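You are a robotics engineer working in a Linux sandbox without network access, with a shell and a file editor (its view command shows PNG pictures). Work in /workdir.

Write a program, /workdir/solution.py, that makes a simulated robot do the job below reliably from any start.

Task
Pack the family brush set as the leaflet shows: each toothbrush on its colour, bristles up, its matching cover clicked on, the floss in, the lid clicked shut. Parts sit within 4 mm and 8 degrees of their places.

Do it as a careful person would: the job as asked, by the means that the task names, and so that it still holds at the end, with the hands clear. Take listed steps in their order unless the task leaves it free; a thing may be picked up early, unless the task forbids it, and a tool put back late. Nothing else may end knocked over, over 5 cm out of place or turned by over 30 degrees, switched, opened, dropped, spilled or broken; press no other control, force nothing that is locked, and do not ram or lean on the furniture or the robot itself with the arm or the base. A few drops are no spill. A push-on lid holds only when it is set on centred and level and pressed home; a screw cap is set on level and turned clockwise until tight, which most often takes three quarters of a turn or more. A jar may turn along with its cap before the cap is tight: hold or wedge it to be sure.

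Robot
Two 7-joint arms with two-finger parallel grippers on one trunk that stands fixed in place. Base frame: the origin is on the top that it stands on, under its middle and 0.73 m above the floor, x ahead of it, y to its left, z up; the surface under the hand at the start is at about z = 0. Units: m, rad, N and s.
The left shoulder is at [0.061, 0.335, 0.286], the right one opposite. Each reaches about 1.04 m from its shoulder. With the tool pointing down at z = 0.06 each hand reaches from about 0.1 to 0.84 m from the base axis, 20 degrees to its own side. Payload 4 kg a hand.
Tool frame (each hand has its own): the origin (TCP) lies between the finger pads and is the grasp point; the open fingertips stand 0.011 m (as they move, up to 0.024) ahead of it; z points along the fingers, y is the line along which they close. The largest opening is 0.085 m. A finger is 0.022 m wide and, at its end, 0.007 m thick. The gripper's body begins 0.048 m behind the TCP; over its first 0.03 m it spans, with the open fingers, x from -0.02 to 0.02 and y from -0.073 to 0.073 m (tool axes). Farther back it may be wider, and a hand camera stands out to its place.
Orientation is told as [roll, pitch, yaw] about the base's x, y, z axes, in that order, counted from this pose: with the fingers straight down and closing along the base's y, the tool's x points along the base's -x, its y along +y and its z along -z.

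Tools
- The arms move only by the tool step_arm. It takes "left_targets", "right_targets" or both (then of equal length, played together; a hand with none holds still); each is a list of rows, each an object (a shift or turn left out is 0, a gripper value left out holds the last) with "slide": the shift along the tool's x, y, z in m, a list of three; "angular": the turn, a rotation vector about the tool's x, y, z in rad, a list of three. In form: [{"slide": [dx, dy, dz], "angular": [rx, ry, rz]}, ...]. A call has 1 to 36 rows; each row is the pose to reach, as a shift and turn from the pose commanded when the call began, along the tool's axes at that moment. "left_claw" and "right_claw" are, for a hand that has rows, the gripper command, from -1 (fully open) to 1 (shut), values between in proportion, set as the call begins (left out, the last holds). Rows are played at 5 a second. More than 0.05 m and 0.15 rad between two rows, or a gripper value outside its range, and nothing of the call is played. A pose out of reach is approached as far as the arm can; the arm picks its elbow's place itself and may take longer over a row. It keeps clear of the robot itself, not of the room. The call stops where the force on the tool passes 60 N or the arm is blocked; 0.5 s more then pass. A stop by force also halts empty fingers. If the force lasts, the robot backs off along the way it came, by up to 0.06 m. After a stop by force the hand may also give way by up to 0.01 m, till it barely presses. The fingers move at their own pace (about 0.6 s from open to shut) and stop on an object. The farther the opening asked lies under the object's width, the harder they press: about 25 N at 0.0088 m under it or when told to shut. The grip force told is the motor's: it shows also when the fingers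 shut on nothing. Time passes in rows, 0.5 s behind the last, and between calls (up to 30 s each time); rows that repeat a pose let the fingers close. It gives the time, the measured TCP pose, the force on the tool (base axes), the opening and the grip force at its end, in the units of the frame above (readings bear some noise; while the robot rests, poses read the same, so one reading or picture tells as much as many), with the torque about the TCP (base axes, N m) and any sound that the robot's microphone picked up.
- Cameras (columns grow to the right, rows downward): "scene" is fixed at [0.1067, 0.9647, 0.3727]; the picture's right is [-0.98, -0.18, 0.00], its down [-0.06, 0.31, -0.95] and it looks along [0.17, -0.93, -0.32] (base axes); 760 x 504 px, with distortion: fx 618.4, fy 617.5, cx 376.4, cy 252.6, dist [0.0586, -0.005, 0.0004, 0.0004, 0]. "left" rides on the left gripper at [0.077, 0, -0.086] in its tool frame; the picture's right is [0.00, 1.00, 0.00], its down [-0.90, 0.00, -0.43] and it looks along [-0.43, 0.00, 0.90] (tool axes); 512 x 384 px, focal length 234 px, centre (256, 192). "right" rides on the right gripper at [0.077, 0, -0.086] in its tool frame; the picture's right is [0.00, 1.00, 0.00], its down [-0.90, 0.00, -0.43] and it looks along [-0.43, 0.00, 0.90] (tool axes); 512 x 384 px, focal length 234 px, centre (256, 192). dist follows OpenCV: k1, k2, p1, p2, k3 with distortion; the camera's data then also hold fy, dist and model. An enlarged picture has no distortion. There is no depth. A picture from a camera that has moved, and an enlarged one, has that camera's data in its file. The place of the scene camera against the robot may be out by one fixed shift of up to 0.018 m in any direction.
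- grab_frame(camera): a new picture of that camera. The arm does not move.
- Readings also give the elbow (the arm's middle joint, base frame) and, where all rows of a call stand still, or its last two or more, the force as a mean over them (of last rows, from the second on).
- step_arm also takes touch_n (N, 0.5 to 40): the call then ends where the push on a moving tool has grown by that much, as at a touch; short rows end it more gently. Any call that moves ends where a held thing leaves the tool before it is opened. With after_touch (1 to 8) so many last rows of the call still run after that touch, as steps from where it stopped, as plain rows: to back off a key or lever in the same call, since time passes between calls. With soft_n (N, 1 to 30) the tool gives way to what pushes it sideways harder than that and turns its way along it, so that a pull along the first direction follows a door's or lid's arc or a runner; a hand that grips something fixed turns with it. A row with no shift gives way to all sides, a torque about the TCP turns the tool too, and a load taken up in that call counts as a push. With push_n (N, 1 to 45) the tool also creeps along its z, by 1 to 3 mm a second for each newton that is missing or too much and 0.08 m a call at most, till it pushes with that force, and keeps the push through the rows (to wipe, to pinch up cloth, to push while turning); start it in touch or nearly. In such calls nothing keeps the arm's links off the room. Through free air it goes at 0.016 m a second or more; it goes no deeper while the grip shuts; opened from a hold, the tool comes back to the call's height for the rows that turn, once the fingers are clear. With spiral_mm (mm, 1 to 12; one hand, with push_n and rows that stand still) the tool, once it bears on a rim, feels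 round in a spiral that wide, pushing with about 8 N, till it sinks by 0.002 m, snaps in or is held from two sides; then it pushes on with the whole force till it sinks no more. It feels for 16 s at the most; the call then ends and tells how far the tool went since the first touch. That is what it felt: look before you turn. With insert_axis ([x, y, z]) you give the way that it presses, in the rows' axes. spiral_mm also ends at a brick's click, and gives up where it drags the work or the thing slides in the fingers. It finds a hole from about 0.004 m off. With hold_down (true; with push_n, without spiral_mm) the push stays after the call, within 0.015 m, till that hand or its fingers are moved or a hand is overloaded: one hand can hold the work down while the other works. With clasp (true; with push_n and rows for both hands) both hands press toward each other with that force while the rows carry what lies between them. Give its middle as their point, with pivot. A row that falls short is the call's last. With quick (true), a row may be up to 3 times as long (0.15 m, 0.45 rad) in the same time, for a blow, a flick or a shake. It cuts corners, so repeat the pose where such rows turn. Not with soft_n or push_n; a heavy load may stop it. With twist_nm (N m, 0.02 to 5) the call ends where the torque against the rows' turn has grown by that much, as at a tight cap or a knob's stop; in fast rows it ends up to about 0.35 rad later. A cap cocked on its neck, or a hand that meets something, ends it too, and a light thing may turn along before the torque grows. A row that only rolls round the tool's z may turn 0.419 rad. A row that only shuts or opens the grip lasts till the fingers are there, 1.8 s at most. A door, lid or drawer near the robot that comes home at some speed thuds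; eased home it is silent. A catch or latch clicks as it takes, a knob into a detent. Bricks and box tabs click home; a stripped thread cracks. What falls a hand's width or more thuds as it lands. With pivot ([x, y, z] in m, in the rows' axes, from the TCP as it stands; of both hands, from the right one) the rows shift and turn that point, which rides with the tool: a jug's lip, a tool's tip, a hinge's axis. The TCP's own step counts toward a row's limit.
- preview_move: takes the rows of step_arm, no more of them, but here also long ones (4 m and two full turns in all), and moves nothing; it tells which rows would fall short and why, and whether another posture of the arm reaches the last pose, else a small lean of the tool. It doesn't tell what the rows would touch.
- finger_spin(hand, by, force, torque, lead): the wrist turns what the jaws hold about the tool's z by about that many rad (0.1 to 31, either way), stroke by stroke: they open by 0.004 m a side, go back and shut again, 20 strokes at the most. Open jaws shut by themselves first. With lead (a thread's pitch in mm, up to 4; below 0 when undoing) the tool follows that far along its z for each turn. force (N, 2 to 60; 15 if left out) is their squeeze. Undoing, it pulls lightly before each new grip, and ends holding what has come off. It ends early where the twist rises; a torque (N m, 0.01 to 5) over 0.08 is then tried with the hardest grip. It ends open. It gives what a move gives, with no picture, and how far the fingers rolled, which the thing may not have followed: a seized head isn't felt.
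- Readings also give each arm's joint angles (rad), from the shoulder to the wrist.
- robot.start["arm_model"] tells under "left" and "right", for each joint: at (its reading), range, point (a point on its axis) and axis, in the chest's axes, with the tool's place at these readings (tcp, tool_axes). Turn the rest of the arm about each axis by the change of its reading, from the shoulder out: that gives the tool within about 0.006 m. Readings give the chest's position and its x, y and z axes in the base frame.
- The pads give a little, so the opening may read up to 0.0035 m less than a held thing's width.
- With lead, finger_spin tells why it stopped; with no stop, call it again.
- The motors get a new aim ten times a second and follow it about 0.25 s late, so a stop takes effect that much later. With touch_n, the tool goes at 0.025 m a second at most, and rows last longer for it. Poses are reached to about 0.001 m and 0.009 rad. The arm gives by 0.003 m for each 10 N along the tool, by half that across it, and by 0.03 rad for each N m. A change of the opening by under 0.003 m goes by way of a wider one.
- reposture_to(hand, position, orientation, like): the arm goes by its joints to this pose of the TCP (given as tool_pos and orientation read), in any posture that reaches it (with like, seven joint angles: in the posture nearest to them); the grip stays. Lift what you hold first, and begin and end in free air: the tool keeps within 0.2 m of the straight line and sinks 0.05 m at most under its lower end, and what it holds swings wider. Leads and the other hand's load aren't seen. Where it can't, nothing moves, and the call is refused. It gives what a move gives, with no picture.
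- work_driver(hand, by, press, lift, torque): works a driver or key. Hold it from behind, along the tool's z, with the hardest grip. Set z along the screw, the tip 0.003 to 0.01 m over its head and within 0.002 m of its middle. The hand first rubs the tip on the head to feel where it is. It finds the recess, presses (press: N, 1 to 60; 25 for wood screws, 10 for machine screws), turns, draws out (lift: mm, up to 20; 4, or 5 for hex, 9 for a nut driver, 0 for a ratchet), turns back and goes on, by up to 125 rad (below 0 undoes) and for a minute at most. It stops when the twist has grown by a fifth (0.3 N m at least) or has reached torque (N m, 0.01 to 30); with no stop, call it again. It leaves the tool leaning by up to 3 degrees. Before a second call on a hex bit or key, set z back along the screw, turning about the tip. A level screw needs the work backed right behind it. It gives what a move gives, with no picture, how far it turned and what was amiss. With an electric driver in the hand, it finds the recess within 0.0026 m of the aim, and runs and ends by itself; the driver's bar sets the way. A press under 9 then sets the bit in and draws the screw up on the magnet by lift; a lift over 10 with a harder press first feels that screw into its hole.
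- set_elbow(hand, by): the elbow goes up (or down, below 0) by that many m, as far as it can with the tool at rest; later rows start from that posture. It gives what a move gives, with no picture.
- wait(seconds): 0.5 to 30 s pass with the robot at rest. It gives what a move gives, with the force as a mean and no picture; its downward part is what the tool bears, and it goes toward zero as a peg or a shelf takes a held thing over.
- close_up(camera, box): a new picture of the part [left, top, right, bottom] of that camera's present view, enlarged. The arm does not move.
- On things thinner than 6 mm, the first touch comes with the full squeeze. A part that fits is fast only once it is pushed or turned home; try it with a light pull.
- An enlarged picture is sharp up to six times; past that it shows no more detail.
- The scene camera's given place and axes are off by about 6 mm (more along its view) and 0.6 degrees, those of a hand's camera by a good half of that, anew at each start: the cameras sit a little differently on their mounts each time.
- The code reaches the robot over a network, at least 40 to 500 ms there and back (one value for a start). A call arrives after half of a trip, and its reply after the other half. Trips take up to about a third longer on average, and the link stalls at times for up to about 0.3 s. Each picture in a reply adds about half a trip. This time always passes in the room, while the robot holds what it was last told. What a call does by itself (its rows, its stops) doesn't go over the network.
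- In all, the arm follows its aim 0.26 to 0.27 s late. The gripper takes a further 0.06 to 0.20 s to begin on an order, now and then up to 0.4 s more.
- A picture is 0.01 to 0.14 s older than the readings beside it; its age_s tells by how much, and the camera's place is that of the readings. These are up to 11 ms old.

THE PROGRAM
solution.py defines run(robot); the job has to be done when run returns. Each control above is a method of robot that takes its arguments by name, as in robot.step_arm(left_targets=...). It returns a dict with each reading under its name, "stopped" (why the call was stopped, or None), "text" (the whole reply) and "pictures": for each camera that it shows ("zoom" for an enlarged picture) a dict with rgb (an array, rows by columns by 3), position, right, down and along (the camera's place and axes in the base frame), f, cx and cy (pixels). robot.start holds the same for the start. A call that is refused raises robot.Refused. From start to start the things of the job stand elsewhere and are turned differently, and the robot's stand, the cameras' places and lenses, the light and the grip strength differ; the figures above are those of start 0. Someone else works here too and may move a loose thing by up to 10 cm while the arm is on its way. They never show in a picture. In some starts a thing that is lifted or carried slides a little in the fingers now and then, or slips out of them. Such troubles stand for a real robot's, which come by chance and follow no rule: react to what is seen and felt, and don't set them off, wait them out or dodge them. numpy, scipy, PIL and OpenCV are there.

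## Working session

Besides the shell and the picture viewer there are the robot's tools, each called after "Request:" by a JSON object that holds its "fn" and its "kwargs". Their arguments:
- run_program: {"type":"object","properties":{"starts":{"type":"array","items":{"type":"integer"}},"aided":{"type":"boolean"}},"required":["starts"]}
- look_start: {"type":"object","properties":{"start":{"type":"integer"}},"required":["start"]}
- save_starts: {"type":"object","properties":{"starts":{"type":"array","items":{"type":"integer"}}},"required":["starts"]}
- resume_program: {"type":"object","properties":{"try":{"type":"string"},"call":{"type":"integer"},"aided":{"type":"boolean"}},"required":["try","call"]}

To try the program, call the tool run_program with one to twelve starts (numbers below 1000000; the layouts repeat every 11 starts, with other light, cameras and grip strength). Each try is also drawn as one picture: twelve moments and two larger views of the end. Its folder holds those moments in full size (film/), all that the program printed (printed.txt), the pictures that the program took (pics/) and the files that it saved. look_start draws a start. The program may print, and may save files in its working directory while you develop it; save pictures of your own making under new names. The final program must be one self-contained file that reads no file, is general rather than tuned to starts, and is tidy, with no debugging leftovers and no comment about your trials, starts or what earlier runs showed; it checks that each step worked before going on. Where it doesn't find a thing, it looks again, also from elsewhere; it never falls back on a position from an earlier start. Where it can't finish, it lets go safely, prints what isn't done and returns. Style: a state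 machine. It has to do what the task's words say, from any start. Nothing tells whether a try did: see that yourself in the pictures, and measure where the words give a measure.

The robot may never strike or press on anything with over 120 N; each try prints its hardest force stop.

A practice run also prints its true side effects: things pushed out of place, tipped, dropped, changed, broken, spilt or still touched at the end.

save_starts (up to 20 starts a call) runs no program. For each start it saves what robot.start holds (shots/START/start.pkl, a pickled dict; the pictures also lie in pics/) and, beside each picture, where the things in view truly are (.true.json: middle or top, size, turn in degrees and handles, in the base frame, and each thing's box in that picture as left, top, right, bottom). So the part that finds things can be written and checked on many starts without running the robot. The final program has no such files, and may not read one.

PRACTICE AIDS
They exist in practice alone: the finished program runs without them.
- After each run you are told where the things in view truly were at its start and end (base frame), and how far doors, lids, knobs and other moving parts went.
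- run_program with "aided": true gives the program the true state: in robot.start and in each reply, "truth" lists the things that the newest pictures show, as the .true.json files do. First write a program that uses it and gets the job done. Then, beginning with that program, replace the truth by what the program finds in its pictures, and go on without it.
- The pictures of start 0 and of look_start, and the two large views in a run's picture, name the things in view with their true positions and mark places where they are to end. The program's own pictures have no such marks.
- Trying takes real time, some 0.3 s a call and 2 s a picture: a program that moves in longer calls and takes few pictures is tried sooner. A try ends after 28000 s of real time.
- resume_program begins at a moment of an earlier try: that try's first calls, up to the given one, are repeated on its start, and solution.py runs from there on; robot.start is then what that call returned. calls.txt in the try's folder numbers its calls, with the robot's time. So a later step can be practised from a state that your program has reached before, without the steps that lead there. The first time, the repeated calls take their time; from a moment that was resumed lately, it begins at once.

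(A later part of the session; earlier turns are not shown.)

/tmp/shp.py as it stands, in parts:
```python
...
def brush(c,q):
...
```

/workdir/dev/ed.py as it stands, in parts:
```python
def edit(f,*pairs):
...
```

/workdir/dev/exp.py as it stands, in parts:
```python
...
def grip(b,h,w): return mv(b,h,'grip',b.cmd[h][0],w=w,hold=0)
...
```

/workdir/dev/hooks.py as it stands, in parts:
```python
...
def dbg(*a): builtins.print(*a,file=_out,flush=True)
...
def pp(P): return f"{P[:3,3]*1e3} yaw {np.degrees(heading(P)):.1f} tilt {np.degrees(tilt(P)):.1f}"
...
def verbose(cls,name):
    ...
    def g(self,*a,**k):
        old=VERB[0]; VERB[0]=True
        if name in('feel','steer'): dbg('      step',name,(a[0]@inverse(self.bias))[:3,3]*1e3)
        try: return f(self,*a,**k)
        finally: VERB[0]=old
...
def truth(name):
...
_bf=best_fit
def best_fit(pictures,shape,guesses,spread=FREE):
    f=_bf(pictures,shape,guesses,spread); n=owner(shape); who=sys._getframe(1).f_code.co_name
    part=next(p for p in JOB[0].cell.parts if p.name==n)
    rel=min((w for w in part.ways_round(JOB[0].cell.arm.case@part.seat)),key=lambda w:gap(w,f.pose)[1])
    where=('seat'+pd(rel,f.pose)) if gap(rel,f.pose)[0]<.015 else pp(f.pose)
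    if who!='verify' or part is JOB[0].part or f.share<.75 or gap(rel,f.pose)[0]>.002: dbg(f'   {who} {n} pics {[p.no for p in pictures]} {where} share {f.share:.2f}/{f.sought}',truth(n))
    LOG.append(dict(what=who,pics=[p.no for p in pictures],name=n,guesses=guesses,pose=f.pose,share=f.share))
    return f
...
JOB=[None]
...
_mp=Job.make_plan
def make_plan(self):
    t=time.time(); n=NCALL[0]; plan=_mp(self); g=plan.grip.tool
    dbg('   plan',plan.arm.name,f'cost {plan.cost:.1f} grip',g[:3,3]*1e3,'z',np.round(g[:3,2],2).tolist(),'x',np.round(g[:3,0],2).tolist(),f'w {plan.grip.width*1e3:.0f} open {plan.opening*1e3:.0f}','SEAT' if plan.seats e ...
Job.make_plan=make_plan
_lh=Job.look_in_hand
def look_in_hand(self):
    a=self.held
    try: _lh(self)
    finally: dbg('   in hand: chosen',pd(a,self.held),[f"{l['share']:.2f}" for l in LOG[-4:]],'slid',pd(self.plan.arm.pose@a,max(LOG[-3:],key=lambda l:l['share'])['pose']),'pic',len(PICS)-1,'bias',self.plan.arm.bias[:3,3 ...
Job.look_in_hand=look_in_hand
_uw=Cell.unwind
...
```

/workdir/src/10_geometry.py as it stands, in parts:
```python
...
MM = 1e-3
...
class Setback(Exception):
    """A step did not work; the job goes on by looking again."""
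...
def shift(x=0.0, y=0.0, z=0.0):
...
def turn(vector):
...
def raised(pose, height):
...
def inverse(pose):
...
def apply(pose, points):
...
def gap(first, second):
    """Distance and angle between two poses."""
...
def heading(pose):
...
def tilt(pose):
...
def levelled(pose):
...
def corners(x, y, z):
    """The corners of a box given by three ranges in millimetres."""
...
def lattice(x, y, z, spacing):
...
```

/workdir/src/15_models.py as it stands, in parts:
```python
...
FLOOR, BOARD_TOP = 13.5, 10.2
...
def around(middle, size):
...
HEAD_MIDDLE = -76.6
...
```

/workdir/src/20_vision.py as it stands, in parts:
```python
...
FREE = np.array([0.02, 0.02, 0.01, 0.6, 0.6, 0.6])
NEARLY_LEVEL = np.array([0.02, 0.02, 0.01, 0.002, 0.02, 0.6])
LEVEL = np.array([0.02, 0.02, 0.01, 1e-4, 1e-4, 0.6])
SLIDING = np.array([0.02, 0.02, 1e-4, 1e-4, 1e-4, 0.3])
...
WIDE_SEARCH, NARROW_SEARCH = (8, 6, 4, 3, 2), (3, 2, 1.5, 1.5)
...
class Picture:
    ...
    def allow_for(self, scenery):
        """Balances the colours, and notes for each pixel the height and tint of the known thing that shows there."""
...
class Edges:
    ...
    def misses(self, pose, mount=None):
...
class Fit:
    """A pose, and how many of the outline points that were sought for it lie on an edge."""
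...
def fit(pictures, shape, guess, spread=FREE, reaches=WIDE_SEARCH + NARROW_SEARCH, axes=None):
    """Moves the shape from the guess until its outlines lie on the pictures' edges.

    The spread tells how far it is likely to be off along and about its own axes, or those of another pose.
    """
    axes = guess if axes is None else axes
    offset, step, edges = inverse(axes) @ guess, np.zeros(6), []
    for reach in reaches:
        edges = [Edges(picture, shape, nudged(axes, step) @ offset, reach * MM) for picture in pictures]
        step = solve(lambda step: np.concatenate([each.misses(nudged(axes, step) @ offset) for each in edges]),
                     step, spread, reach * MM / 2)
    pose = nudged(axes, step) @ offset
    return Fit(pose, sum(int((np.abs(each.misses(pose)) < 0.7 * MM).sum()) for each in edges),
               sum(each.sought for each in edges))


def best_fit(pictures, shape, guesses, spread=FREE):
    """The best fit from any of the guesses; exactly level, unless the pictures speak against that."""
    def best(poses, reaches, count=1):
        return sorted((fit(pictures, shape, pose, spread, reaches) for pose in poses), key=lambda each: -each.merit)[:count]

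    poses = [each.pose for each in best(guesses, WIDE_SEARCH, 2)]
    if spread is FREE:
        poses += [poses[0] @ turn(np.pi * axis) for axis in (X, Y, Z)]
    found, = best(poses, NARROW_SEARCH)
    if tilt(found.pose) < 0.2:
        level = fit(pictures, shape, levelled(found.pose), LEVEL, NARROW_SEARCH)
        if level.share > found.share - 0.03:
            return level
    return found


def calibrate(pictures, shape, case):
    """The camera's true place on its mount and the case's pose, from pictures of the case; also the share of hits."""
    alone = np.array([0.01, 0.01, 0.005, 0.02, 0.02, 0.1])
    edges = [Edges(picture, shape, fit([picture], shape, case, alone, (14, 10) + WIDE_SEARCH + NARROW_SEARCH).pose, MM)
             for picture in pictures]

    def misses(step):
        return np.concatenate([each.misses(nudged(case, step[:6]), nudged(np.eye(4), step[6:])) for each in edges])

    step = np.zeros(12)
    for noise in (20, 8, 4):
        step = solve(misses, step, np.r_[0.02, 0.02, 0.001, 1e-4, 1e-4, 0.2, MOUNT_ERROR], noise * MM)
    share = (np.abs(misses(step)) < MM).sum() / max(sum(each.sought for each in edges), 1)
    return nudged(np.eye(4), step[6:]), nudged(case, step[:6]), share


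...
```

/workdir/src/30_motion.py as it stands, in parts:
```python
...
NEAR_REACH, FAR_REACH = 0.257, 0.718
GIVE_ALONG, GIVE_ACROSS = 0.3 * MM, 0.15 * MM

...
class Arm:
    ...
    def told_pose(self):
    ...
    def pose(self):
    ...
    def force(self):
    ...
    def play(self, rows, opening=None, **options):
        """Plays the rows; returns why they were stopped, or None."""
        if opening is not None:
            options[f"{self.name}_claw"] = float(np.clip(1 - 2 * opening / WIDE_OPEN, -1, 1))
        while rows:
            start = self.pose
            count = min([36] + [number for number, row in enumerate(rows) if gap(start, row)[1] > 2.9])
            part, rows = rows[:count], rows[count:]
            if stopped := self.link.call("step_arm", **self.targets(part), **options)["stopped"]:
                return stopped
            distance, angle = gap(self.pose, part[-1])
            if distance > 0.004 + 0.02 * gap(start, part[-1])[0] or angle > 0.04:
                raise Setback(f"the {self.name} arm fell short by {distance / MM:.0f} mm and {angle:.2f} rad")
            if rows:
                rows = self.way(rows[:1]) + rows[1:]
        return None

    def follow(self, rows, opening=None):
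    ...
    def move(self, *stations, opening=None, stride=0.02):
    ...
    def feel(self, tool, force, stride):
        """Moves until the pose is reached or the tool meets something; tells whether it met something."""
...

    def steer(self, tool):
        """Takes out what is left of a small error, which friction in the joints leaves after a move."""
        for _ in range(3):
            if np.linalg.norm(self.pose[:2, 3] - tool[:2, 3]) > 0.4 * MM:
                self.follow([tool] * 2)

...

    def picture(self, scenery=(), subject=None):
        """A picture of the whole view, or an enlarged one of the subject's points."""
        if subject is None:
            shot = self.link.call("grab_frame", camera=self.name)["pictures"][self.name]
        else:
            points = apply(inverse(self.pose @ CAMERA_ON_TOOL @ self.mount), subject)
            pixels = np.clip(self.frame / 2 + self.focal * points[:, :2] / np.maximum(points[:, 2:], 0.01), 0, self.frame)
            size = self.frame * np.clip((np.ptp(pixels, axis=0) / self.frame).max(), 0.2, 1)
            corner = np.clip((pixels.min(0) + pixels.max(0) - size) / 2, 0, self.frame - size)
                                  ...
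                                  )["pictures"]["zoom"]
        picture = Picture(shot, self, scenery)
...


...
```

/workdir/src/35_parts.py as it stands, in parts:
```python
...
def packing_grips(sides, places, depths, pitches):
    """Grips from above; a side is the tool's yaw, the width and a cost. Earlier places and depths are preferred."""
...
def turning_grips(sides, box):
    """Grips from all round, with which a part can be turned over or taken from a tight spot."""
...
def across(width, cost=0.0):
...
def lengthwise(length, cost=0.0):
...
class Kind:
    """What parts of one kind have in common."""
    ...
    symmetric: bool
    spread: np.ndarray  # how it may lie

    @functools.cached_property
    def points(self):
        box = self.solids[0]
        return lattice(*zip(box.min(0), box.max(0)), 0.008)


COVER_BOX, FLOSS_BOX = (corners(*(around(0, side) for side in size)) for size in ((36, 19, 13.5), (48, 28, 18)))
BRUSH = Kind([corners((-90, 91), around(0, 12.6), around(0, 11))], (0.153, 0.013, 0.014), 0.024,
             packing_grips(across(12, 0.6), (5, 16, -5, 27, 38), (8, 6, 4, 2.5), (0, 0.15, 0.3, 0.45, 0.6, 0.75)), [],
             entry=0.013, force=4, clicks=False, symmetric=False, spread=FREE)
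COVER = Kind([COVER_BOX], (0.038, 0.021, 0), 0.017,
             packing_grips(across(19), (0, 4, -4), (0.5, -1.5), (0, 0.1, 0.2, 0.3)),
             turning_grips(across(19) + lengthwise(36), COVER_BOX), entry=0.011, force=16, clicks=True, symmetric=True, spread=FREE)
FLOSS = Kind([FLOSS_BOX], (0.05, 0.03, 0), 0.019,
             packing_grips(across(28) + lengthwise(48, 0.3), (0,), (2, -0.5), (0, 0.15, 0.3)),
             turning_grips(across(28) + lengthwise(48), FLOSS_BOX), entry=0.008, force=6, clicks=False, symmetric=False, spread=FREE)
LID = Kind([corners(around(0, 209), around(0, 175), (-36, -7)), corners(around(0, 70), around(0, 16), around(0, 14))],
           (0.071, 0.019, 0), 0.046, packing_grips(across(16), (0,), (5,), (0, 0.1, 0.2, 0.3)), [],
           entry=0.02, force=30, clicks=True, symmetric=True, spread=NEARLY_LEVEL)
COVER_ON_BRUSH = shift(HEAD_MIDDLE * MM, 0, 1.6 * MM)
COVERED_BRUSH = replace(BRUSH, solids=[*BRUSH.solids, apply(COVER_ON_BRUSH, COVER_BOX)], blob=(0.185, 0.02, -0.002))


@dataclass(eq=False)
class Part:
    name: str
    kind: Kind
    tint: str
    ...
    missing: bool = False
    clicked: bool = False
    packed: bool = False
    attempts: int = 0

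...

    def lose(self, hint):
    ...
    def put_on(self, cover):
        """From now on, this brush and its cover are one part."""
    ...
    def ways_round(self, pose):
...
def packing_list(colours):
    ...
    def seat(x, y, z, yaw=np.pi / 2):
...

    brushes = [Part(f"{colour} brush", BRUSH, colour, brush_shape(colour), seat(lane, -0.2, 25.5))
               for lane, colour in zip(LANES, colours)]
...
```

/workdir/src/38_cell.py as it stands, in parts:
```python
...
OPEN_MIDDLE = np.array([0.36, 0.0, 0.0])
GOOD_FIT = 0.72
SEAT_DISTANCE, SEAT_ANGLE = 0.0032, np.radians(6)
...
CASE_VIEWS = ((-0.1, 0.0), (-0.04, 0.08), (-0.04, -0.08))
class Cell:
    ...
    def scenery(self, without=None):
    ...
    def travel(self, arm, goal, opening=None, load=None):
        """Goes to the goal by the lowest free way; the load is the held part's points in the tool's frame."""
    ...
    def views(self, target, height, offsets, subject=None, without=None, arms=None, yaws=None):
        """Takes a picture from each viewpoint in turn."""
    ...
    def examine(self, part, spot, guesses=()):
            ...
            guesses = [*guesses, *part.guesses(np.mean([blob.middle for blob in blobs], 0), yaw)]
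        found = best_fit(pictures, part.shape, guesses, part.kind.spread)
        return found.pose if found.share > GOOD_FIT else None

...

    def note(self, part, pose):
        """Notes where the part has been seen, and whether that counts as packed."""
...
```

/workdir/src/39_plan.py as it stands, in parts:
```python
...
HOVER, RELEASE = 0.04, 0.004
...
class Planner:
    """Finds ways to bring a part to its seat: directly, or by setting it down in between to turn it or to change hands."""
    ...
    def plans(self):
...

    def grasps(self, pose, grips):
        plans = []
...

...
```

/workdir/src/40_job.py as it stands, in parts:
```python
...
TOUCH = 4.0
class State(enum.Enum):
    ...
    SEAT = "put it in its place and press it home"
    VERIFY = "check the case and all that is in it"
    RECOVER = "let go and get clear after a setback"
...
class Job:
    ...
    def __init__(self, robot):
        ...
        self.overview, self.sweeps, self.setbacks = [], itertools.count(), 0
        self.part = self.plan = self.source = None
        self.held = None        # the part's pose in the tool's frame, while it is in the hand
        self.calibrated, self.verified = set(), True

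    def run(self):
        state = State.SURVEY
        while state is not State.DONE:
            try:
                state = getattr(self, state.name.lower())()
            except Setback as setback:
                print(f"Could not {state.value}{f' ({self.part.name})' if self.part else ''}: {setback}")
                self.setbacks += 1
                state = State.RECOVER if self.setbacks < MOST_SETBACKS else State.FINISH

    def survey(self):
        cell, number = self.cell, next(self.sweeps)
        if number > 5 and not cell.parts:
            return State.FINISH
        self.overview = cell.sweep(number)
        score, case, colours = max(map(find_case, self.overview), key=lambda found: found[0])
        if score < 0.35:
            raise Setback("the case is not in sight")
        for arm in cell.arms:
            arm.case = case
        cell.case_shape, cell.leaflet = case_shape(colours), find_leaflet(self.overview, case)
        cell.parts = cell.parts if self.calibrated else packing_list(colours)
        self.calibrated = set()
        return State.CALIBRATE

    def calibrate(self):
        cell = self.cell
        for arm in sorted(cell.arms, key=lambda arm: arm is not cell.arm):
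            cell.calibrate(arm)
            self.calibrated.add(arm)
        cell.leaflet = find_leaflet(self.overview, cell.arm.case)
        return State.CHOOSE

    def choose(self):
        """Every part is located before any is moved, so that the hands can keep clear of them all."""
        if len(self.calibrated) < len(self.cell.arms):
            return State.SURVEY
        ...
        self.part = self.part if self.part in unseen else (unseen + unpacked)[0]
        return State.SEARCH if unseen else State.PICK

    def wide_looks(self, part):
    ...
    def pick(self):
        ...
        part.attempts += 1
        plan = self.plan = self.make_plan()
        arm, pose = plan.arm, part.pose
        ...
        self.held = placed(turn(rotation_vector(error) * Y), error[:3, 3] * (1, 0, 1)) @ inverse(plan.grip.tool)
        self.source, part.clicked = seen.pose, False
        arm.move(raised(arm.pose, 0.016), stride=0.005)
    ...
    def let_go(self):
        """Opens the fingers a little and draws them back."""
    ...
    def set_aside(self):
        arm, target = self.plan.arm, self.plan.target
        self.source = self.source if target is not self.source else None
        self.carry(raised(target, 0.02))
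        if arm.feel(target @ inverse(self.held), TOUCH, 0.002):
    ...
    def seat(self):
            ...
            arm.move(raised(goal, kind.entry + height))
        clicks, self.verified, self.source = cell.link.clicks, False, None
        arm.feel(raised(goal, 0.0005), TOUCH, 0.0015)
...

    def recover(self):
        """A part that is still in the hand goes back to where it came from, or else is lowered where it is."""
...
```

```bash
cd /workdir && cat > /tmp/e.py <<'E'
from ed import edit
edit('src/20_vision.py',
('''    return Fit(pose, sum(int((np.abs(each.misses(pose)) < 0.7 * MM).sum()) for each in edges),
''','''    return Fit(pose, sum(int((np.abs(each.misses(pose)) < max(0.7 * MM, 1.5 * each.pixel)).sum()) for each in edges),
'''),
(('def best_fit','def calibrate'),'''def best_fit(pictures, shape, guesses, spread=FREE, flips=()):
    """The best fit from any guess, or after a half turn about any axis given; level, unless the pictures speak against it."""
    def best(poses, reaches, count=1):
        return sorted((fit(pictures, shape, pose, spread, reaches) for pose in poses), key=lambda each: -each.merit)[:count]

    poses = [each.pose for each in best(guesses, WIDE_SEARCH, 2)]
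    found, = best(poses + [poses[0] @ turn(np.pi * axis) for axis in flips], NARROW_SEARCH)
    if tilt(found.pose) < 0.25:
        level = fit(pictures, shape, levelled(found.pose), LEVEL, NARROW_SEARCH)
        if level.share > found.share - 0.05:
            return level
    return found


'''))
edit('src/30_motion.py',
('GIVE_ALONG, GIVE_ACROSS = 0.3 * MM, 0.15 * MM','GIVE = np.array([0.15, 0.15, 0.4]) * MM     # of the tool, for each newton'),
('distance > 0.004 + 0.02 * gap','distance > 0.008 + 0.02 * gap'),
(('    def steer(','    def picture('),'''    def nudge(self, step):
        """A small shift along the base's axes, on top of whatever push the tool is exerting."""
        self.follow([shift(*step) @ self.pose] * 2)

    def steer(self, spot):
        """Moves level to a spot close by, against the friction in the joints."""
        for _ in range(2):
            if np.linalg.norm(error := spot[:2] - self.pose[:2, 3]) > 0.4 * MM:
                self.nudge(error)

    def press(self, force, lowest, clicks):
        """Presses straight down in short steps; ends at the force, the height or a click beyond that count."""
        spot = self.pose[:2, 3]
        for _ in range(25):
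            push = self.force
            if push[2] >= force or self.pose[2, 3] <= lowest or self.link.clicks > clicks:
                break
            aside = GIVE[:2] * (push[:2] - np.clip(push[:2], -1, 1)) + 0.4 * (spot - self.pose[:2, 3])
            self.nudge((*aside, -1.2 * MM))

    def ease(self):
        """Takes the push off what the tool is pressing on."""
        for _ in range(4):
            if self.force[2] > 1.5:
                self.nudge(GIVE * self.force)

'''))
edit('src/35_parts.py',
('''    spread: np.ndarray  # how it may lie
''','''    top: tuple          # where along it, and how high above its middle, fingertips can press on it
    spread: np.ndarray  # how it may lie
'''),
('''        return lattice(*zip(box.min(0), box.max(0)), 0.008)
''','''        return lattice(*zip(box.min(0), box.max(0)), 0.008)

    @property
    def presses(self):
        return packing_grips(across(0), self.top[:1], (-self.top[1],), (0, 0.1, 0.2, 0.3))
'''),
(('COVER_BOX, FLOSS_BOX =','@dataclass(eq=False)\nclass Part'),'''COVER_BOX, FLOSS_BOX = (corners(*(around(0, side) for side in size)) for size in ((36, 19, 13.5), (48, 28, 18)))
BRUSH = Kind([corners((-90, 91), around(0, 12.6), around(0, 11))], (0.153, 0.013, 0.014), 0.024,
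             packing_grips(across(12, 0.6), (5, 16, -5, 27, 38), (8, 6, 4, 2.5), (0, 0.15, 0.3, 0.45, 0.6, 0.75)), [],
             entry=0.013, force=4, clicks=False, symmetric=False, top=(14, 2.3), spread=FREE)
COVER = Kind([COVER_BOX], (0.038, 0.021, 0), 0.017,
             packing_grips(across(19), (0, 4, -4), (-1.5, -2.5), (0, 0.1, 0.2, 0.3)),
             turning_grips(across(19) + lengthwise(36), COVER_BOX),
             entry=0.011, force=20, clicks=True, symmetric=True, top=(0, 6.75), spread=FREE)
FLOSS = Kind([FLOSS_BOX], (0.05, 0.03, 0), 0.019,
             packing_grips(across(28) + lengthwise(48, 0.3), (0,), (2, -0.5), (0, 0.15, 0.3)),
             turning_grips(across(28) + lengthwise(48), FLOSS_BOX),
             entry=0.008, force=6, clicks=False, symmetric=False, top=(0, 9), spread=FREE)
LID = Kind([corners(around(0, 209), around(0, 175), (-36, -7)), corners(around(0, 70), around(0, 16), around(0, 14))],
           (0.071, 0.019, 0), 0.046, packing_grips(across(16), (0,), (5,), (0, 0.1, 0.2, 0.3)), [],
           entry=0.02, force=30, clicks=True, symmetric=True, top=(0, 6.85), spread=NEARLY_LEVEL)
COVER_ON_BRUSH = shift(HEAD_MIDDLE * MM, 0, 1.6 * MM)
COVERED_BRUSH = replace(BRUSH, solids=[*BRUSH.solids, apply(COVER_ON_BRUSH, COVER_BOX)], blob=(0.185, 0.02, -0.002),
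                        top=(HEAD_MIDDLE, 8.35))


'''),
('''    clicked: bool = False
''','''    pressed: bool = False       # with the fingertips, since it was last put down
    clicked: bool = False
'''),
('seat(lane, -0.2, 25.5)','seat(lane, -0.6, 25.5)'))
edit('src/38_cell.py',
('GOOD_FIT = 0.72','GOOD_FIT = 0.7'),
('found = best_fit(pictures, part.shape, guesses, part.kind.spread)','found = best_fit(pictures, part.shape, guesses, part.kind.spread, (X, Y, Z) if part.kind.spread is FREE else ())'),
(('    def note(',None),'''    def offset(self, part):
        """The part's pose in the frame of its seat."""
        return min((inverse(seat) @ part.pose for seat in part.ways_round(self.seat(part, self.arm))),
                   key=lambda offset: abs(heading(offset)))

    def note(self, part, pose):
        """Notes where the part has been seen, and whether that counts as packed."""
        part.pose = pose
        distance, angle = gap(np.eye(4), self.offset(part))
        part.packed = distance < SEAT_DISTANCE and angle < SEAT_ANGLE and part.clicked == part.kind.clicks

    def needs_only_a_push(self, part):
        offset = self.offset(part)
        over_seat = np.linalg.norm(offset[:2, 3]) < SEAT_DISTANCE and abs(heading(offset)) < SEAT_ANGLE
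        return part.clicked or over_seat and tilt(offset) < 0.8 and not part.pressed

    def join_covers(self):
        for cover in [part for part in self.parts if part.brush and part.clicked]:
            cover.brush.put_on(cover)
            self.parts.remove(cover)


'''))
edit('src/39_plan.py',
('''    def grasps(self, pose, grips):''','''    def presses(self):
        """Plans that bring the shut fingertips down on the part in its seat."""
        for grasp in self.grasps(self.part.pose, self.part.kind.presses):
            yield replace(grasp, opening=0.0, target=self.part.pose)

    def grasps(self, pose, grips):'''))
edit('src/40_job.py',
('''    VERIFY = ''','''    PRESS = "press it home where it lies"
    VERIFY = '''),
('''        return State.SEARCH if unseen else State.PICK
''','''        if unseen:
            return State.SEARCH
        return State.PRESS if self.cell.needs_only_a_push(self.part) else State.PICK
'''),
('''    def make_plan(self):
        """The best of the planner's plans that the arm's own preview agrees with."""
        refused = set()
        for plan in itertools.islice(Planner(self.cell, self.part).plans(), 300):
''','''    def make_plan(self, plans):
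        """The first of the plans that the arm's own preview agrees with."""
        refused = set()
        for plan in itertools.islice(plans, 300):
'''),
('self.make_plan()','self.make_plan(Planner(cell, part).plans())'),
('self.source, part.clicked = seen.pose, False','self.source, part.pressed = seen.pose, False'),
('''        self.source = self.source if target is not self.source else None
''','''        if target is self.source:
            self.source = None
'''),
(('        clicks, self.verified, self.source = cell.link.clicks','    def recover('),'''        self.source = None
        self.push_home(goal)
        if part.clicked and part.brush:
            # The brush lies loosely in its lane and now goes with the cover, so both can be centred.
            arm.steer((arm.case @ part.seat)[:3, 3] - arm.pose[:3, :3] @ self.held[:3, 3])
            part.brush.pose = arm.case @ part.brush.seat
        self.let_go()
        part.pose = part.hint
        return State.VERIFY

    def push_home(self, tool):
        """Lowers the tool to about this pose, presses with the force that the part needs, and listens for its click."""
        arm, part, link = self.plan.arm, self.part, self.cell.link
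        clicks, self.verified = link.clicks, False
        try:
            arm.feel(raised(tool, 0.0005), TOUCH, 0.0015)
            arm.press(part.kind.force, tool[2, 3] - 0.004, clicks)
            arm.ease()
        finally:
            part.clicked |= part.kind.clicks and link.clicks > clicks

    def press(self):
        cell, part = self.cell, self.part
        part.attempts += 1
        part.pose, part.pressed = cell.seat(part, cell.arm), True
        plan = self.plan = self.make_plan(Planner(cell, part).presses())
        tool = cell.seat(part, plan.arm) @ plan.grip.tool
        cell.travel(plan.arm, raised(tool, HOVER), plan.opening)
        for height in (0.02, 0.014):
            plan.arm.move(raised(tool, height))
        self.push_home(tool)
        plan.arm.move(raised(tool, 0.025))
        return State.VERIFY

    def verify(self):
        """Checks the case and the parts in it from three sides; any part in doubt is then looked at closely."""
        cell, lid = self.cell, self.cell.parts[-1]
        self.verified = True
        cell.join_covers()
        if self.part is lid and lid.pose is not None:
            lid.lose(lid.pose)
            return State.CHOOSE
        case = cell.arm.case
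        subject = apply(case, corners((-92, 92), (-106, 106), (FLOOR, 35)))
        pictures = list(cell.views(subject.mean(0), 0.24, CASE_VIEWS, subject))
        seen = fit(pictures, cell.case_shape, cell.arm.case, SLIDING)
        if seen.share < 0.6 or gap(seen.pose, cell.arm.case)[0] > 0.0015:
            self.calibrated.discard(cell.arm)
            raise Setback("the case is not where it was")
        for part in cell.parts[::-1]:
            if part.packed or part is self.part and part.pose is not None:
                for picture in pictures:
                    picture.allow_for(cell.scenery(part))
                seen = best_fit(pictures, part.shape, [part.pose])
                cell.note(part, seen.pose)
                if seen.share < GOOD_FIT or not (part.packed or part.brush):
                    part.lose(seen.pose)
        return State.CHOOSE

'''))
edit('dev/hooks.py',
('''def best_fit(pictures,shape,guesses,spread=FREE):
    f=_bf(pictures,shape,guesses,spread);''','''def best_fit(pictures,shape,guesses,spread=FREE,flips=()):
    f=_bf(pictures,shape,guesses,spread,flips);'''),
("if who!='verify' or part is JOB[0].part or f.share<.75 or gap(rel,f.pose)[0]>.002:","if who!='verify' or part is JOB[0].part or part is JOB[0].part.brush or f.share<.75 or gap(rel,f.pose)[0]>.002 or not np.isclose(f.pose[2,2],1):"),
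("        if name in('feel','steer'): dbg('      step',name,(a[0]@inverse(self.bias))[:3,3]*1e3)","        if name=='feel': dbg('      step',name,(a[0]@inverse(self.bias))[:3,3]*1e3)\n        if name=='steer': dbg('      step',name,(a[0]-self.pose[:3,3]+self.told_pose[:3,3])*1e3)"),
('def make_plan(self):\n    t=time.time(); n=NCALL[0]; plan=_mp(self);','def make_plan(self,plans):\n    t=time.time(); n=NCALL[0]; plan=_mp(self,plans);'),
("'SEAT' if plan.seats else 'aside '","'SEAT' if plan.seats else 'to '"),
("'bias',self.plan.arm.bias[:3,3]*1e3)\nJob.look","'est',pp(self.plan.arm.pose@self.held),truth(self.part.name))\nJob.look"))
E
./py /tmp/e.py && ./build
```

```text
(no output)
```

```bash
cd /workdir && sed -i 's/entry=0.013, force=4,/entry=0.013, force=6,/' src/35_parts.py && ./build
```

```text
(no output)
```

Request:
{"fn": "run_program", "kwargs": {"starts": [0,1,2,3,4,5,6,7,8,9,10], "aided": true}}

```text
start 0: the program ran to its end; ended at 1286 s after 941 calls; force stops 0; side effects: none; picture: runs/018_start0/film.png
truly, at the start (base frame, m): blue toothbrush middle [0.265, 0.429, 0.026], turned -90.0 degrees; pink toothbrush middle [0.365, 0.429, 0.026], turned -90.0 degrees; green toothbrush middle [0.215, 0.429, 0.026], turned -90.0 degrees; orange toothbrush middle [0.315, 0.429, 0.026], turned -90.0 degrees; floss dispenser middle [0.433, 0.367, 0.019], turned -70.0 degrees; blue head cover middle [0.149, 0.122, 0.01], turned 140.0 degrees; pink head cover middle [0.456, 0.17, 0.015], turned 127.0 degrees; green head cover middle [0.417, 0.235, 0.017], turned 87.0 degrees; orange head cover middle [0.164, 0.023, 0.015], turned 177.0 degrees; brush case lid middle [0.345, -0.161, 0.032], turned 28.0 degrees; brush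 case middle [0.275, 0.17, 0.019], turned -90.0 degrees; brush set board middle [0.31, 0.17, 0.012], turned -90.0 degrees; brush set leaflet middle [0.606, 0.216, 0.133], turned -87.0 degrees
truly, at the end (base frame, m): blue toothbrush middle [0.338, 0.17, 0.026], turned -90.0 degrees; pink toothbrush middle [0.307, 0.169, 0.026], turned -91.0 degrees; green toothbrush middle [0.277, 0.168, 0.026], turned -91.0 degrees; orange toothbrush middle [0.247, 0.172, 0.026], turned -90.0 degrees; floss dispenser middle [0.37, 0.01, 0.019], turned 0.0 degrees; blue head cover middle [0.338, 0.093, 0.028], turned -90.0 degrees; pink head cover middle [0.306, 0.093, 0.028], turned -91.0 degrees; green head cover middle [0.276, 0.093, 0.028], turned 89.0 degrees; orange head cover middle [0.247, 0.095, 0.028], turned -90.0 degrees; brush case lid middle [0.345, -0.161, 0.032], turned 28.0 degrees
Could not set it down, to take it anew (blue cover): stopped in row 2 (right hand): the held thing left the tool; the commanded pose is now the measured one
Could not put it in its place and press it home (floss): it cannot be made out in the hand
Could not put it in its place and press it home (floss): it cannot be made out in the hand
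Could not put it in its place and press it home (floss): it cannot be made out in the hand
Could not put it in its place and press it home (floss): it cannot be made out in the hand
Could not put it in its place and press it home (floss): it cannot be made out in the hand
Could not put it in its place and press it home (floss): it cannot be made out in the hand
Could not put it in its place and press it home (floss): it cannot be made out in the hand
Not packed: floss, lid.

start 1: the program ran to its end; ended at 820 s after 676 calls; force stops 0; side effects: none; picture: runs/018_start1/film.png
truly, at the start (base frame, m): blue toothbrush middle [0.265, 0.429, 0.026], turned -90.0 degrees; pink toothbrush middle [0.365, 0.429, 0.026], turned -90.0 degrees; green toothbrush middle [0.215, 0.429, 0.026], turned -90.0 degrees; orange toothbrush middle [0.315, 0.429, 0.026], turned -90.0 degrees; floss dispenser middle [0.085, 0.231, 0.009], turned -175.0 degrees; blue head cover middle [0.42, 0.084, 0.017], turned 29.0 degrees; pink head cover middle [0.455, 0.171, 0.015], turned 133.0 degrees; green head cover middle [0.281, 0.304, 0.017], turned -176.0 degrees; orange head cover middle [0.428, 0.422, 0.017], turned 103.0 degrees; brush case lid middle [0.331, -0.159, 0.032], turned 30.0 degrees; brush set leaflet middle [0.603, 0.283, 0.133], turned -88.0 degrees; brush set board middle [0.31, 0.17, 0.012], turned -90.0 degrees; brush case middle [0.275, 0.17, 0.019], turned -90.0 degrees; slip printer middle [0.425, 0.94, 0.064], turned -90.0 degrees
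truly, at the end (base frame, m): blue toothbrush middle [0.338, 0.169, 0.026], turned -90.0 degrees; pink toothbrush middle [0.307, 0.169, 0.026], turned -90.0 degrees; green toothbrush middle [0.278, 0.168, 0.026], turned -90.0 degrees; orange toothbrush middle [0.247, 0.168, 0.026], turned -91.0 degrees; floss dispenser middle [0.213, 0.169, 0.023], turned -90.0 degrees; blue head cover middle [0.338, 0.092, 0.028], turned 90.0 degrees; pink head cover middle [0.307, 0.093, 0.028], turned -91.0 degrees; green head cover middle [0.278, 0.092, 0.028], turned 90.0 degrees; orange head cover middle [0.247, 0.091, 0.028], turned -91.0 degrees; brush case lid middle [0.274, 0.169, 0.036], turned 90.0 degrees
Could not put it in its place and press it home (lid): stopped in row 8 (right hand): the held thing left the tool; the commanded pose is now the measured one
The set is packed and the lid has clicked shut.

start 2: the program ran to its end; ended at 836 s after 645 calls; force stops 0; side effects: none; picture: runs/018_start2/film.png
truly, at the start (base frame, m): blue toothbrush middle [0.265, 0.229, 0.026], turned -90.0 degrees; pink toothbrush middle [0.365, 0.229, 0.026], turned -90.0 degrees; green toothbrush middle [0.215, 0.229, 0.026], turned -90.0 degrees; orange toothbrush middle [0.315, 0.229, 0.026], turned -90.0 degrees; floss dispenser middle [0.47, 0.226, 0.015], turned 39.0 degrees; blue head cover middle [0.154, -0.023, 0.007], turned 69.0 degrees; pink head cover middle [0.128, 0.198, 0.007], turned 133.0 degrees; green head cover middle [0.456, 0.048, 0.015], turned -33.0 degrees; orange head cover middle [0.447, -0.151, 0.017], turned 132.0 degrees; brush case lid middle [0.359, -0.33, 0.032], turned 94.0 degrees; brush set board middle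 [0.31, -0.03, 0.012], turned -90.0 degrees; brush case middle [0.275, -0.03, 0.019], turned -90.0 degrees; brush set leaflet middle [0.612, -0.035, 0.133], turned -92.0 degrees; slip printer middle [0.425, 0.74, 0.064], turned -90.0 degrees; blue plug middle [0.258, 0.672, 0.006], turned -90.0 degrees
truly, at the end (base frame, m): blue toothbrush middle [0.339, -0.029, 0.026], turned -90.0 degrees; pink toothbrush middle [0.309, -0.03, 0.026], turned -90.0 degrees; green toothbrush middle [0.278, -0.03, 0.026], turned -90.0 degrees; orange toothbrush middle [0.249, -0.03, 0.026], turned -90.0 degrees; floss dispenser middle [0.214, -0.029, 0.023], turned -90.0 degrees; blue head cover middle [0.339, -0.106, 0.028], turned 90.0 degrees; pink head cover middle [0.309, -0.107, 0.028], turned -90.0 degrees; green head cover middle [0.278, -0.107, 0.028], turned -91.0 degrees; orange head cover middle [0.249, -0.107, 0.028], turned 91.0 degrees; brush case lid middle [0.276, -0.03, 0.036], turned 90.0 degrees; blue plug middle [0.258, 0.672, 0.006], turned -90.0 degrees; slip printer middle [0.425, 0.74, 0.064], turned -90.0 degrees
The set is packed and the lid has clicked shut.

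start 3: the program ran to its end; ended at 823 s after 716 calls; force stops 0; side effects: none; picture: runs/018_start3/film.png
truly, at the start (base frame, m): blue toothbrush middle [0.265, 0.229, 0.026], turned -90.0 degrees; pink toothbrush middle [0.365, 0.229, 0.026], turned -90.0 degrees; green toothbrush middle [0.215, 0.229, 0.026], turned -90.0 degrees; orange toothbrush middle [0.315, 0.229, 0.026], turned -90.0 degrees; blue head cover middle [0.455, -0.054, 0.015], turned -135.0 degrees; pink head cover middle [0.386, -0.226, 0.017], turned 69.0 degrees; green head cover middle [0.465, -0.226, 0.01], turned 110.0 degrees; orange head cover middle [0.466, 0.199, 0.01], turned 102.0 degrees; brush case lid middle [0.248, -0.38, 0.03], turned -164.0 degrees; brush case middle [0.275, -0.03, 0.019], turned -90.0 degrees; brush set board middle [0.31, -0.03, 0.012], turned -90.0 degrees; brush set leaflet middle [0.603, 0.039, 0.133], turned -94.0 degrees; slip printer middle [0.425, 0.74, 0.064], turned -90.0 degrees; blue plug middle [0.258, 0.672, 0.006], turned -90.0 degrees
truly, at the end (base frame, m): blue toothbrush middle [0.338, -0.03, 0.026], turned -90.0 degrees; pink toothbrush middle [0.307, -0.03, 0.026], turned -90.0 degrees; green toothbrush middle [0.277, -0.03, 0.026], turned -91.0 degrees; orange toothbrush middle [0.247, -0.031, 0.026], turned -91.0 degrees; floss dispenser middle [0.213, -0.03, 0.023], turned -90.0 degrees; blue head cover middle [0.338, -0.107, 0.028], turned -90.0 degrees; pink head cover middle [0.306, -0.107, 0.028], turned -90.0 degrees; green head cover middle [0.276, -0.107, 0.028], turned -91.0 degrees; orange head cover middle [0.246, -0.107, 0.028], turned -91.0 degrees; brush case lid middle [0.274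, -0.03, 0.036], turned 90.0 degrees; blue plug middle [0.258, 0.672, 0.006], turned -90.0 degrees; slip printer middle [0.425, 0.74, 0.064], turned -90.0 degrees
Could not put it in its place and press it home (floss): stopped in row 9 (right hand): the held thing left the tool; the commanded pose is now the measured one
The set is packed and the lid has clicked shut.

start 4: the program ran to its end; ended at 675 s after 587 calls; force stops 0; side effects: none; picture: runs/018_start4/film.png
truly, at the start (base frame, m): blue toothbrush middle [0.265, 0.329, 0.026], turned -90.0 degrees; pink toothbrush middle [0.365, 0.329, 0.026], turned -90.0 degrees; green toothbrush middle [0.215, 0.329, 0.026], turned -90.0 degrees; orange toothbrush middle [0.315, 0.329, 0.026], turned -90.0 degrees; floss dispenser middle [0.413, 0.322, 0.019], turned -21.0 degrees; blue head cover middle [0.184, -0.071, 0.017], turned 43.0 degrees; pink head cover middle [0.41, 0.134, 0.017], turned -144.0 degrees; green head cover middle [0.399, -0.046, 0.017], turned -47.0 degrees; orange head cover middle [0.428, 0.073, 0.017], turned -22.0 degrees; brush case lid middle [0.331, -0.205, 0.032], turned 104.0 degrees; brush set leaflet middle [0.606, 0.052, 0.133], turned -91.0 degrees; brush case middle [0.275, 0.07, 0.019], turned -90.0 degrees; brush set board middle [0.31, 0.07, 0.012], turned -90.0 degrees; slip printer middle [0.425, 0.84, 0.064], turned -90.0 degrees
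truly, at the end (base frame, m): blue toothbrush middle [0.338, 0.069, 0.026], turned -90.0 degrees; pink toothbrush middle [0.307, 0.069, 0.026], turned -90.0 degrees; green toothbrush middle [0.278, 0.069, 0.026], turned -90.0 degrees; orange toothbrush middle [0.248, 0.069, 0.026], turned -89.0 degrees; floss dispenser middle [0.214, 0.07, 0.023], turned -90.0 degrees; blue head cover middle [0.339, -0.008, 0.028], turned 90.0 degrees; pink head cover middle [0.308, -0.008, 0.028], turned -90.0 degrees; green head cover middle [0.278, -0.008, 0.028], turned -90.0 degrees; orange head cover middle [0.249, -0.008, 0.028], turned 91.0 degrees; brush case lid middle [0.275, 0.07, 0.036], turned -90.0 degrees; blue plug middle [0.258, 0.772, 0.006], turned -90.0 degrees; slip printer middle [0.425, 0.84, 0.064], turned -90.0 degrees
The set is packed and the lid has clicked shut.

start 5: the program ran to its end; ended at 992 s after 798 calls; force stops 0; side effects: none; picture: runs/018_start5/film.png
truly, at the start (base frame, m): blue toothbrush middle [0.265, 0.329, 0.026], turned -90.0 degrees; pink toothbrush middle [0.365, 0.329, 0.026], turned -90.0 degrees; green toothbrush middle [0.215, 0.329, 0.026], turned -90.0 degrees; orange toothbrush middle [0.315, 0.329, 0.026], turned -90.0 degrees; floss dispenser middle [0.161, 0.242, 0.017], turned -150.0 degrees; pink head cover middle [0.181, 0.354, 0.017], turned -69.0 degrees; green head cover middle [0.334, 0.209, 0.017], turned -13.0 degrees; orange head cover middle [0.466, 0.192, 0.011], turned -65.0 degrees; brush case lid middle [0.36, -0.22, 0.032], turned -85.0 degrees; brush set board middle [0.31, 0.07, 0.012], turned -90.0 degrees; brush case middle [0.275, 0.07, 0.019], turned -90.0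 degrees; brush set leaflet middle [0.61, 0.059, 0.133], turned -90.0 degrees; slip printer middle [0.425, 0.84, 0.064], turned -90.0 degrees; blue plug middle [0.258, 0.772, 0.006], turned -90.0 degrees
truly, at the end (base frame, m): blue toothbrush middle [0.338, 0.068, 0.026], turned -90.0 degrees; pink toothbrush middle [0.308, 0.069, 0.026], turned -90.0 degrees; green toothbrush middle [0.278, 0.068, 0.026], turned -90.0 degrees; orange toothbrush middle [0.248, 0.069, 0.026], turned -91.0 degrees; floss dispenser middle [0.214, 0.069, 0.023], turned -89.0 degrees; blue head cover middle [0.338, -0.009, 0.028], turned 90.0 degrees; pink head cover middle [0.309, -0.008, 0.028], turned -89.0 degrees; green head cover middle [0.278, -0.009, 0.028], turned -90.0 degrees; orange head cover middle [0.247, -0.007, 0.028], turned 90.0 degrees; brush case lid middle [0.275, 0.069, 0.036], turned -90.0 degrees
Could not set it down, to take it anew (floss): stopped in row 10 (right hand): the held thing left the tool; the commanded pose is now the measured one
Could not put it in its place and press it home (lid): stopped in row 10 (right hand): the held thing left the tool; the commanded pose is now the measured one
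The set is packed and the lid has clicked shut.

start 6: the program ran to its end; ended at 869 s after 717 calls; force stops 0; side effects: none; picture: runs/018_start6/film.png
truly, at the start (base frame, m): blue toothbrush middle [0.265, 0.229, 0.026], turned -90.0 degrees; pink toothbrush middle [0.365, 0.229, 0.026], turned -90.0 degrees; green toothbrush middle [0.215, 0.229, 0.026], turned -90.0 degrees; orange toothbrush middle [0.315, 0.229, 0.026], turned -90.0 degrees; floss dispenser middle [0.416, 0.274, 0.019], turned 133.0 degrees; blue head cover middle [0.462, 0.006, 0.01], turned -82.0 degrees; pink head cover middle [0.136, 0.041, 0.007], turned 64.0 degrees; green head cover middle [0.33, -0.168, 0.017], turned -31.0 degrees; orange head cover middle [0.144, -0.112, 0.007], turned -50.0 degrees; brush case lid middle [0.337, -0.358, 0.032], turned 66.0 degrees; slip printer middle [0.425, 0.74, 0.064], turned -90.0 degrees; brush set leaflet middle [0.591, -0.004, 0.133], turned -89.0 degrees; brush set board middle [0.31, -0.03, 0.012], turned -90.0 degrees; brush case middle [0.275, -0.03, 0.019], turned -90.0 degrees; blue plug middle [0.258, 0.672, 0.006], turned -90.0 degrees
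truly, at the end (base frame, m): blue toothbrush middle [0.338, -0.032, 0.026], turned -91.0 degrees; pink toothbrush middle [0.309, -0.031, 0.026], turned -90.0 degrees; green toothbrush middle [0.278, -0.03, 0.026], turned -90.0 degrees; orange toothbrush middle [0.248, -0.03, 0.026], turned -91.0 degrees; floss dispenser middle [0.416, 0.274, 0.019], turned 133.0 degrees; blue head cover middle [0.478, 0.0, 0.018], turned 29.0 degrees; pink head cover middle [0.308, -0.107, 0.028], turned 90.0 degrees; green head cover middle [0.277, -0.107, 0.028], turned -91.0 degrees; orange head cover middle [0.246, -0.107, 0.028], turned -91.0 degrees; brush case lid middle [0.337, -0.358, 0.032], turned 66.0 degrees; slip printer middle [0.425, 0.74, 0.064], turned -90.0 degrees
Could not take it (blue cover): it is no longer where it was
Could not set it down, to take it anew (blue cover): stopped in row 18 (left hand): the held thing left the tool; the commanded pose is now the measured one
Could not find a part and measure how it lies (blue cover): the left arm has no free way
Could not find a part and measure how it lies (blue cover): it is nowhere to be seen
Could not find a part and measure how it lies (blue cover): it is nowhere to be seen
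Not packed: blue cover, floss, lid.

start 7: the program ran to its end; ended at 866 s after 700 calls; force stops 0; side effects: none; picture: runs/018_start7/film.png
truly, at the start (base frame, m): blue toothbrush middle [0.215, 0.379, 0.026], turned -90.0 degrees; pink toothbrush middle [0.315, 0.379, 0.026], turned -90.0 degrees; green toothbrush middle [0.165, 0.379, 0.026], turned -90.0 degrees; orange toothbrush middle [0.265, 0.379, 0.026], turned -90.0 degrees; floss dispenser middle [0.382, 0.339, 0.019], turned -115.0 degrees; blue head cover middle [0.411, 0.175, 0.013], turned 35.0 degrees; pink head cover middle [0.359, -0.025, 0.017], turned 151.0 degrees; green head cover middle [0.414, 0.127, 0.011], turned -44.0 degrees; orange head cover middle [0.372, 0.456, 0.017], turned -44.0 degrees; brush case lid middle [0.193, -0.116, 0.032], turned -169.0 degrees; brush set leaflet middle [0.557, 0.148, 0.133], turned -87.0 degrees; brush set board middle [0.26, 0.12, 0.012], turned -90.0 degrees; brush case middle [0.225, 0.12, 0.019], turned -90.0 degrees; slip printer middle [0.375, 0.89, 0.064], turned -90.0 degrees
truly, at the end (base frame, m): blue toothbrush middle [0.288, 0.118, 0.026], turned -90.0 degrees; pink toothbrush middle [0.257, 0.119, 0.026], turned -90.0 degrees; green toothbrush middle [0.227, 0.119, 0.026], turned -91.0 degrees; orange toothbrush middle [0.198, 0.119, 0.026], turned -90.0 degrees; floss dispenser middle [0.163, 0.12, 0.023], turned -90.0 degrees; blue head cover middle [0.287, 0.042, 0.028], turned 89.0 degrees; pink head cover middle [0.257, 0.043, 0.028], turned 89.0 degrees; green head cover middle [0.226, 0.042, 0.028], turned 89.0 degrees; orange head cover middle [0.198, 0.043, 0.028], turned -90.0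 degrees; brush case lid middle [0.224, 0.12, 0.036], turned 90.0 degrees
Could not take it (pink cover): it is no longer where it was
The set is packed and the lid has clicked shut.

start 8: the program ran to its end; ended at 927 s after 720 calls; force stops 0; side effects: none; picture: runs/018_start8/film.png
truly, at the start (base frame, m): blue toothbrush middle [0.265, 0.329, 0.026], turned -90.0 degrees; pink toothbrush middle [0.365, 0.329, 0.026], turned -90.0 degrees; green toothbrush middle [0.215, 0.329, 0.026], turned -90.0 degrees; orange toothbrush middle [0.315, 0.329, 0.026], turned -90.0 degrees; floss dispenser middle [0.461, 0.148, 0.016], turned -103.0 degrees; blue head cover middle [0.412, 0.31, 0.017], turned -88.0 degrees; pink head cover middle [0.418, 0.415, 0.017], turned -43.0 degrees; green head cover middle [0.456, -0.058, 0.015], turned 45.0 degrees; orange head cover middle [0.439, -0.141, 0.017], turned -4.0 degrees; brush case lid middle [0.244, -0.273, 0.031], turned 80.0 degrees; brush set board middle [0.31, 0.07, 0.012], turned -90.0 degrees; brush case middle [0.275, 0.07, 0.019], turned -90.0 degrees; brush set leaflet middle [0.61, 0.146, 0.133], turned -90.0 degrees; slip printer middle [0.425, 0.84, 0.064], turned -90.0 degrees; blue plug middle [0.258, 0.772, 0.006], turned -90.0 degrees
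truly, at the end (base frame, m): blue toothbrush middle [0.339, 0.069, 0.026], turned -90.0 degrees; pink toothbrush middle [0.308, 0.069, 0.026], turned -90.0 degrees; green toothbrush middle [0.279, 0.068, 0.026], turned -90.0 degrees; orange toothbrush middle [0.248, 0.068, 0.026], turned -90.0 degrees; floss dispenser middle [0.214, 0.07, 0.023], turned -90.0 degrees; blue head cover middle [0.338, -0.008, 0.028], turned 90.0 degrees; pink head cover middle [0.307, -0.008, 0.028], turned 90.0 degrees; green head cover middle [0.278, -0.008, 0.028], turned 90.0 degrees; orange head cover middle [0.248, -0.009, 0.028], turned 90.0 degrees; brush case lid middle [0.275, 0.07, 0.036], turned 90.0 degrees
Could not find a part and measure how it lies (floss): it is nowhere to be seen
The set is packed and the lid has clicked shut.

start 9: the program ran to its end; ended at 745 s after 631 calls; force stops 0; side effects: none; picture: runs/018_start9/film.png
truly, at the start (base frame, m): blue toothbrush middle [0.265, 0.429, 0.026], turned -90.0 degrees; pink toothbrush middle [0.365, 0.429, 0.026], turned -90.0 degrees; green toothbrush middle [0.215, 0.429, 0.026], turned -90.0 degrees; orange toothbrush middle [0.315, 0.429, 0.026], turned -90.0 degrees; floss dispenser middle [0.108, 0.106, 0.009], turned 70.0 degrees; blue head cover middle [0.389, 0.308, 0.017], turned 94.0 degrees; pink head cover middle [0.435, 0.349, 0.017], turned 7.0 degrees; green head cover middle [0.398, -0.014, 0.017], turned -116.0 degrees; orange head cover middle [0.418, -0.081, 0.017], turned 27.0 degrees; brush case lid middle [0.241, -0.113, 0.032], turned -15.0 degrees; brush set board middle [0.31, 0.17, 0.012], turned -90.0 degrees; brush case middle [0.275, 0.17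, 0.019], turned -90.0 degrees; brush set leaflet middle [0.598, 0.207, 0.133], turned -94.0 degrees
truly, at the end (base frame, m): blue toothbrush middle [0.337, 0.169, 0.026], turned -90.0 degrees; pink toothbrush middle [0.307, 0.17, 0.026], turned -90.0 degrees; green toothbrush middle [0.277, 0.171, 0.026], turned -91.0 degrees; orange toothbrush middle [0.247, 0.17, 0.026], turned -91.0 degrees; floss dispenser middle [0.213, 0.17, 0.023], turned -90.0 degrees; blue head cover middle [0.338, 0.092, 0.028], turned -91.0 degrees; pink head cover middle [0.307, 0.093, 0.028], turned 90.0 degrees; green head cover middle [0.276, 0.094, 0.028], turned 90.0 degrees; orange head cover middle [0.247, 0.093, 0.029], turned 89.0 degrees; brush case lid middle [0.275, 0.17, 0.036], turned -90.0 degrees
Could not put it in its place and press it home (floss): it cannot be made out in the hand
The set is packed and the lid has clicked shut.

start 10: the program ran to its end; ended at 1021 s after 798 calls; force stops 0; side effects: none; picture: runs/018_start10/film.png
truly, at the start (base frame, m): blue toothbrush middle [0.265, 0.429, 0.026], turned -90.0 degrees; pink toothbrush middle [0.365, 0.429, 0.026], turned -90.0 degrees; green toothbrush middle [0.215, 0.429, 0.026], turned -90.0 degrees; orange toothbrush middle [0.315, 0.429, 0.026], turned -90.0 degrees; floss dispenser middle [0.172, 0.471, 0.019], turned 107.0 degrees; blue head cover middle [0.229, -0.144, 0.017], turned 131.0 degrees; pink head cover middle [0.465, 0.446, 0.011], turned -60.0 degrees; green head cover middle [0.435, 0.388, 0.017], turned -12.0 degrees; orange head cover middle [0.302, 0.038, 0.017], turned -13.0 degrees; brush case lid middle [0.358, -0.119, 0.032], turned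 -89.0 degrees; brush set leaflet middle [0.613, 0.218, 0.133], turned -90.0 degrees; brush set board middle [0.31, 0.17, 0.012], turned -90.0 degrees; brush case middle [0.275, 0.17, 0.019], turned -90.0 degrees
truly, at the end (base frame, m): blue toothbrush middle [0.338, 0.171, 0.026], turned -90.0 degrees; pink toothbrush middle [0.308, 0.171, 0.026], turned -91.0 degrees; green toothbrush middle [0.278, 0.171, 0.026], turned -90.0 degrees; orange toothbrush middle [0.248, 0.17, 0.026], turned -91.0 degrees; floss dispenser middle [0.172, 0.471, 0.019], turned 107.0 degrees; blue head cover middle [0.338, 0.094, 0.028], turned -90.0 degrees; pink head cover middle [0.307, 0.094, 0.028], turned 90.0 degrees; green head cover middle [0.278, 0.095, 0.028], turned 90.0 degrees; orange head cover middle [0.247, 0.094, 0.028], turned -90.0 degrees; brush case lid middle [0.358, -0.119, 0.032], turned -89.0 degrees
Could not find a part and measure how it lies (floss): it is nowhere to be seen
Could not find a part and measure how it lies (floss): it is nowhere to be seen
Could not find a part and measure how it lies (floss): it is nowhere to be seen
Not packed: floss, lid.
```

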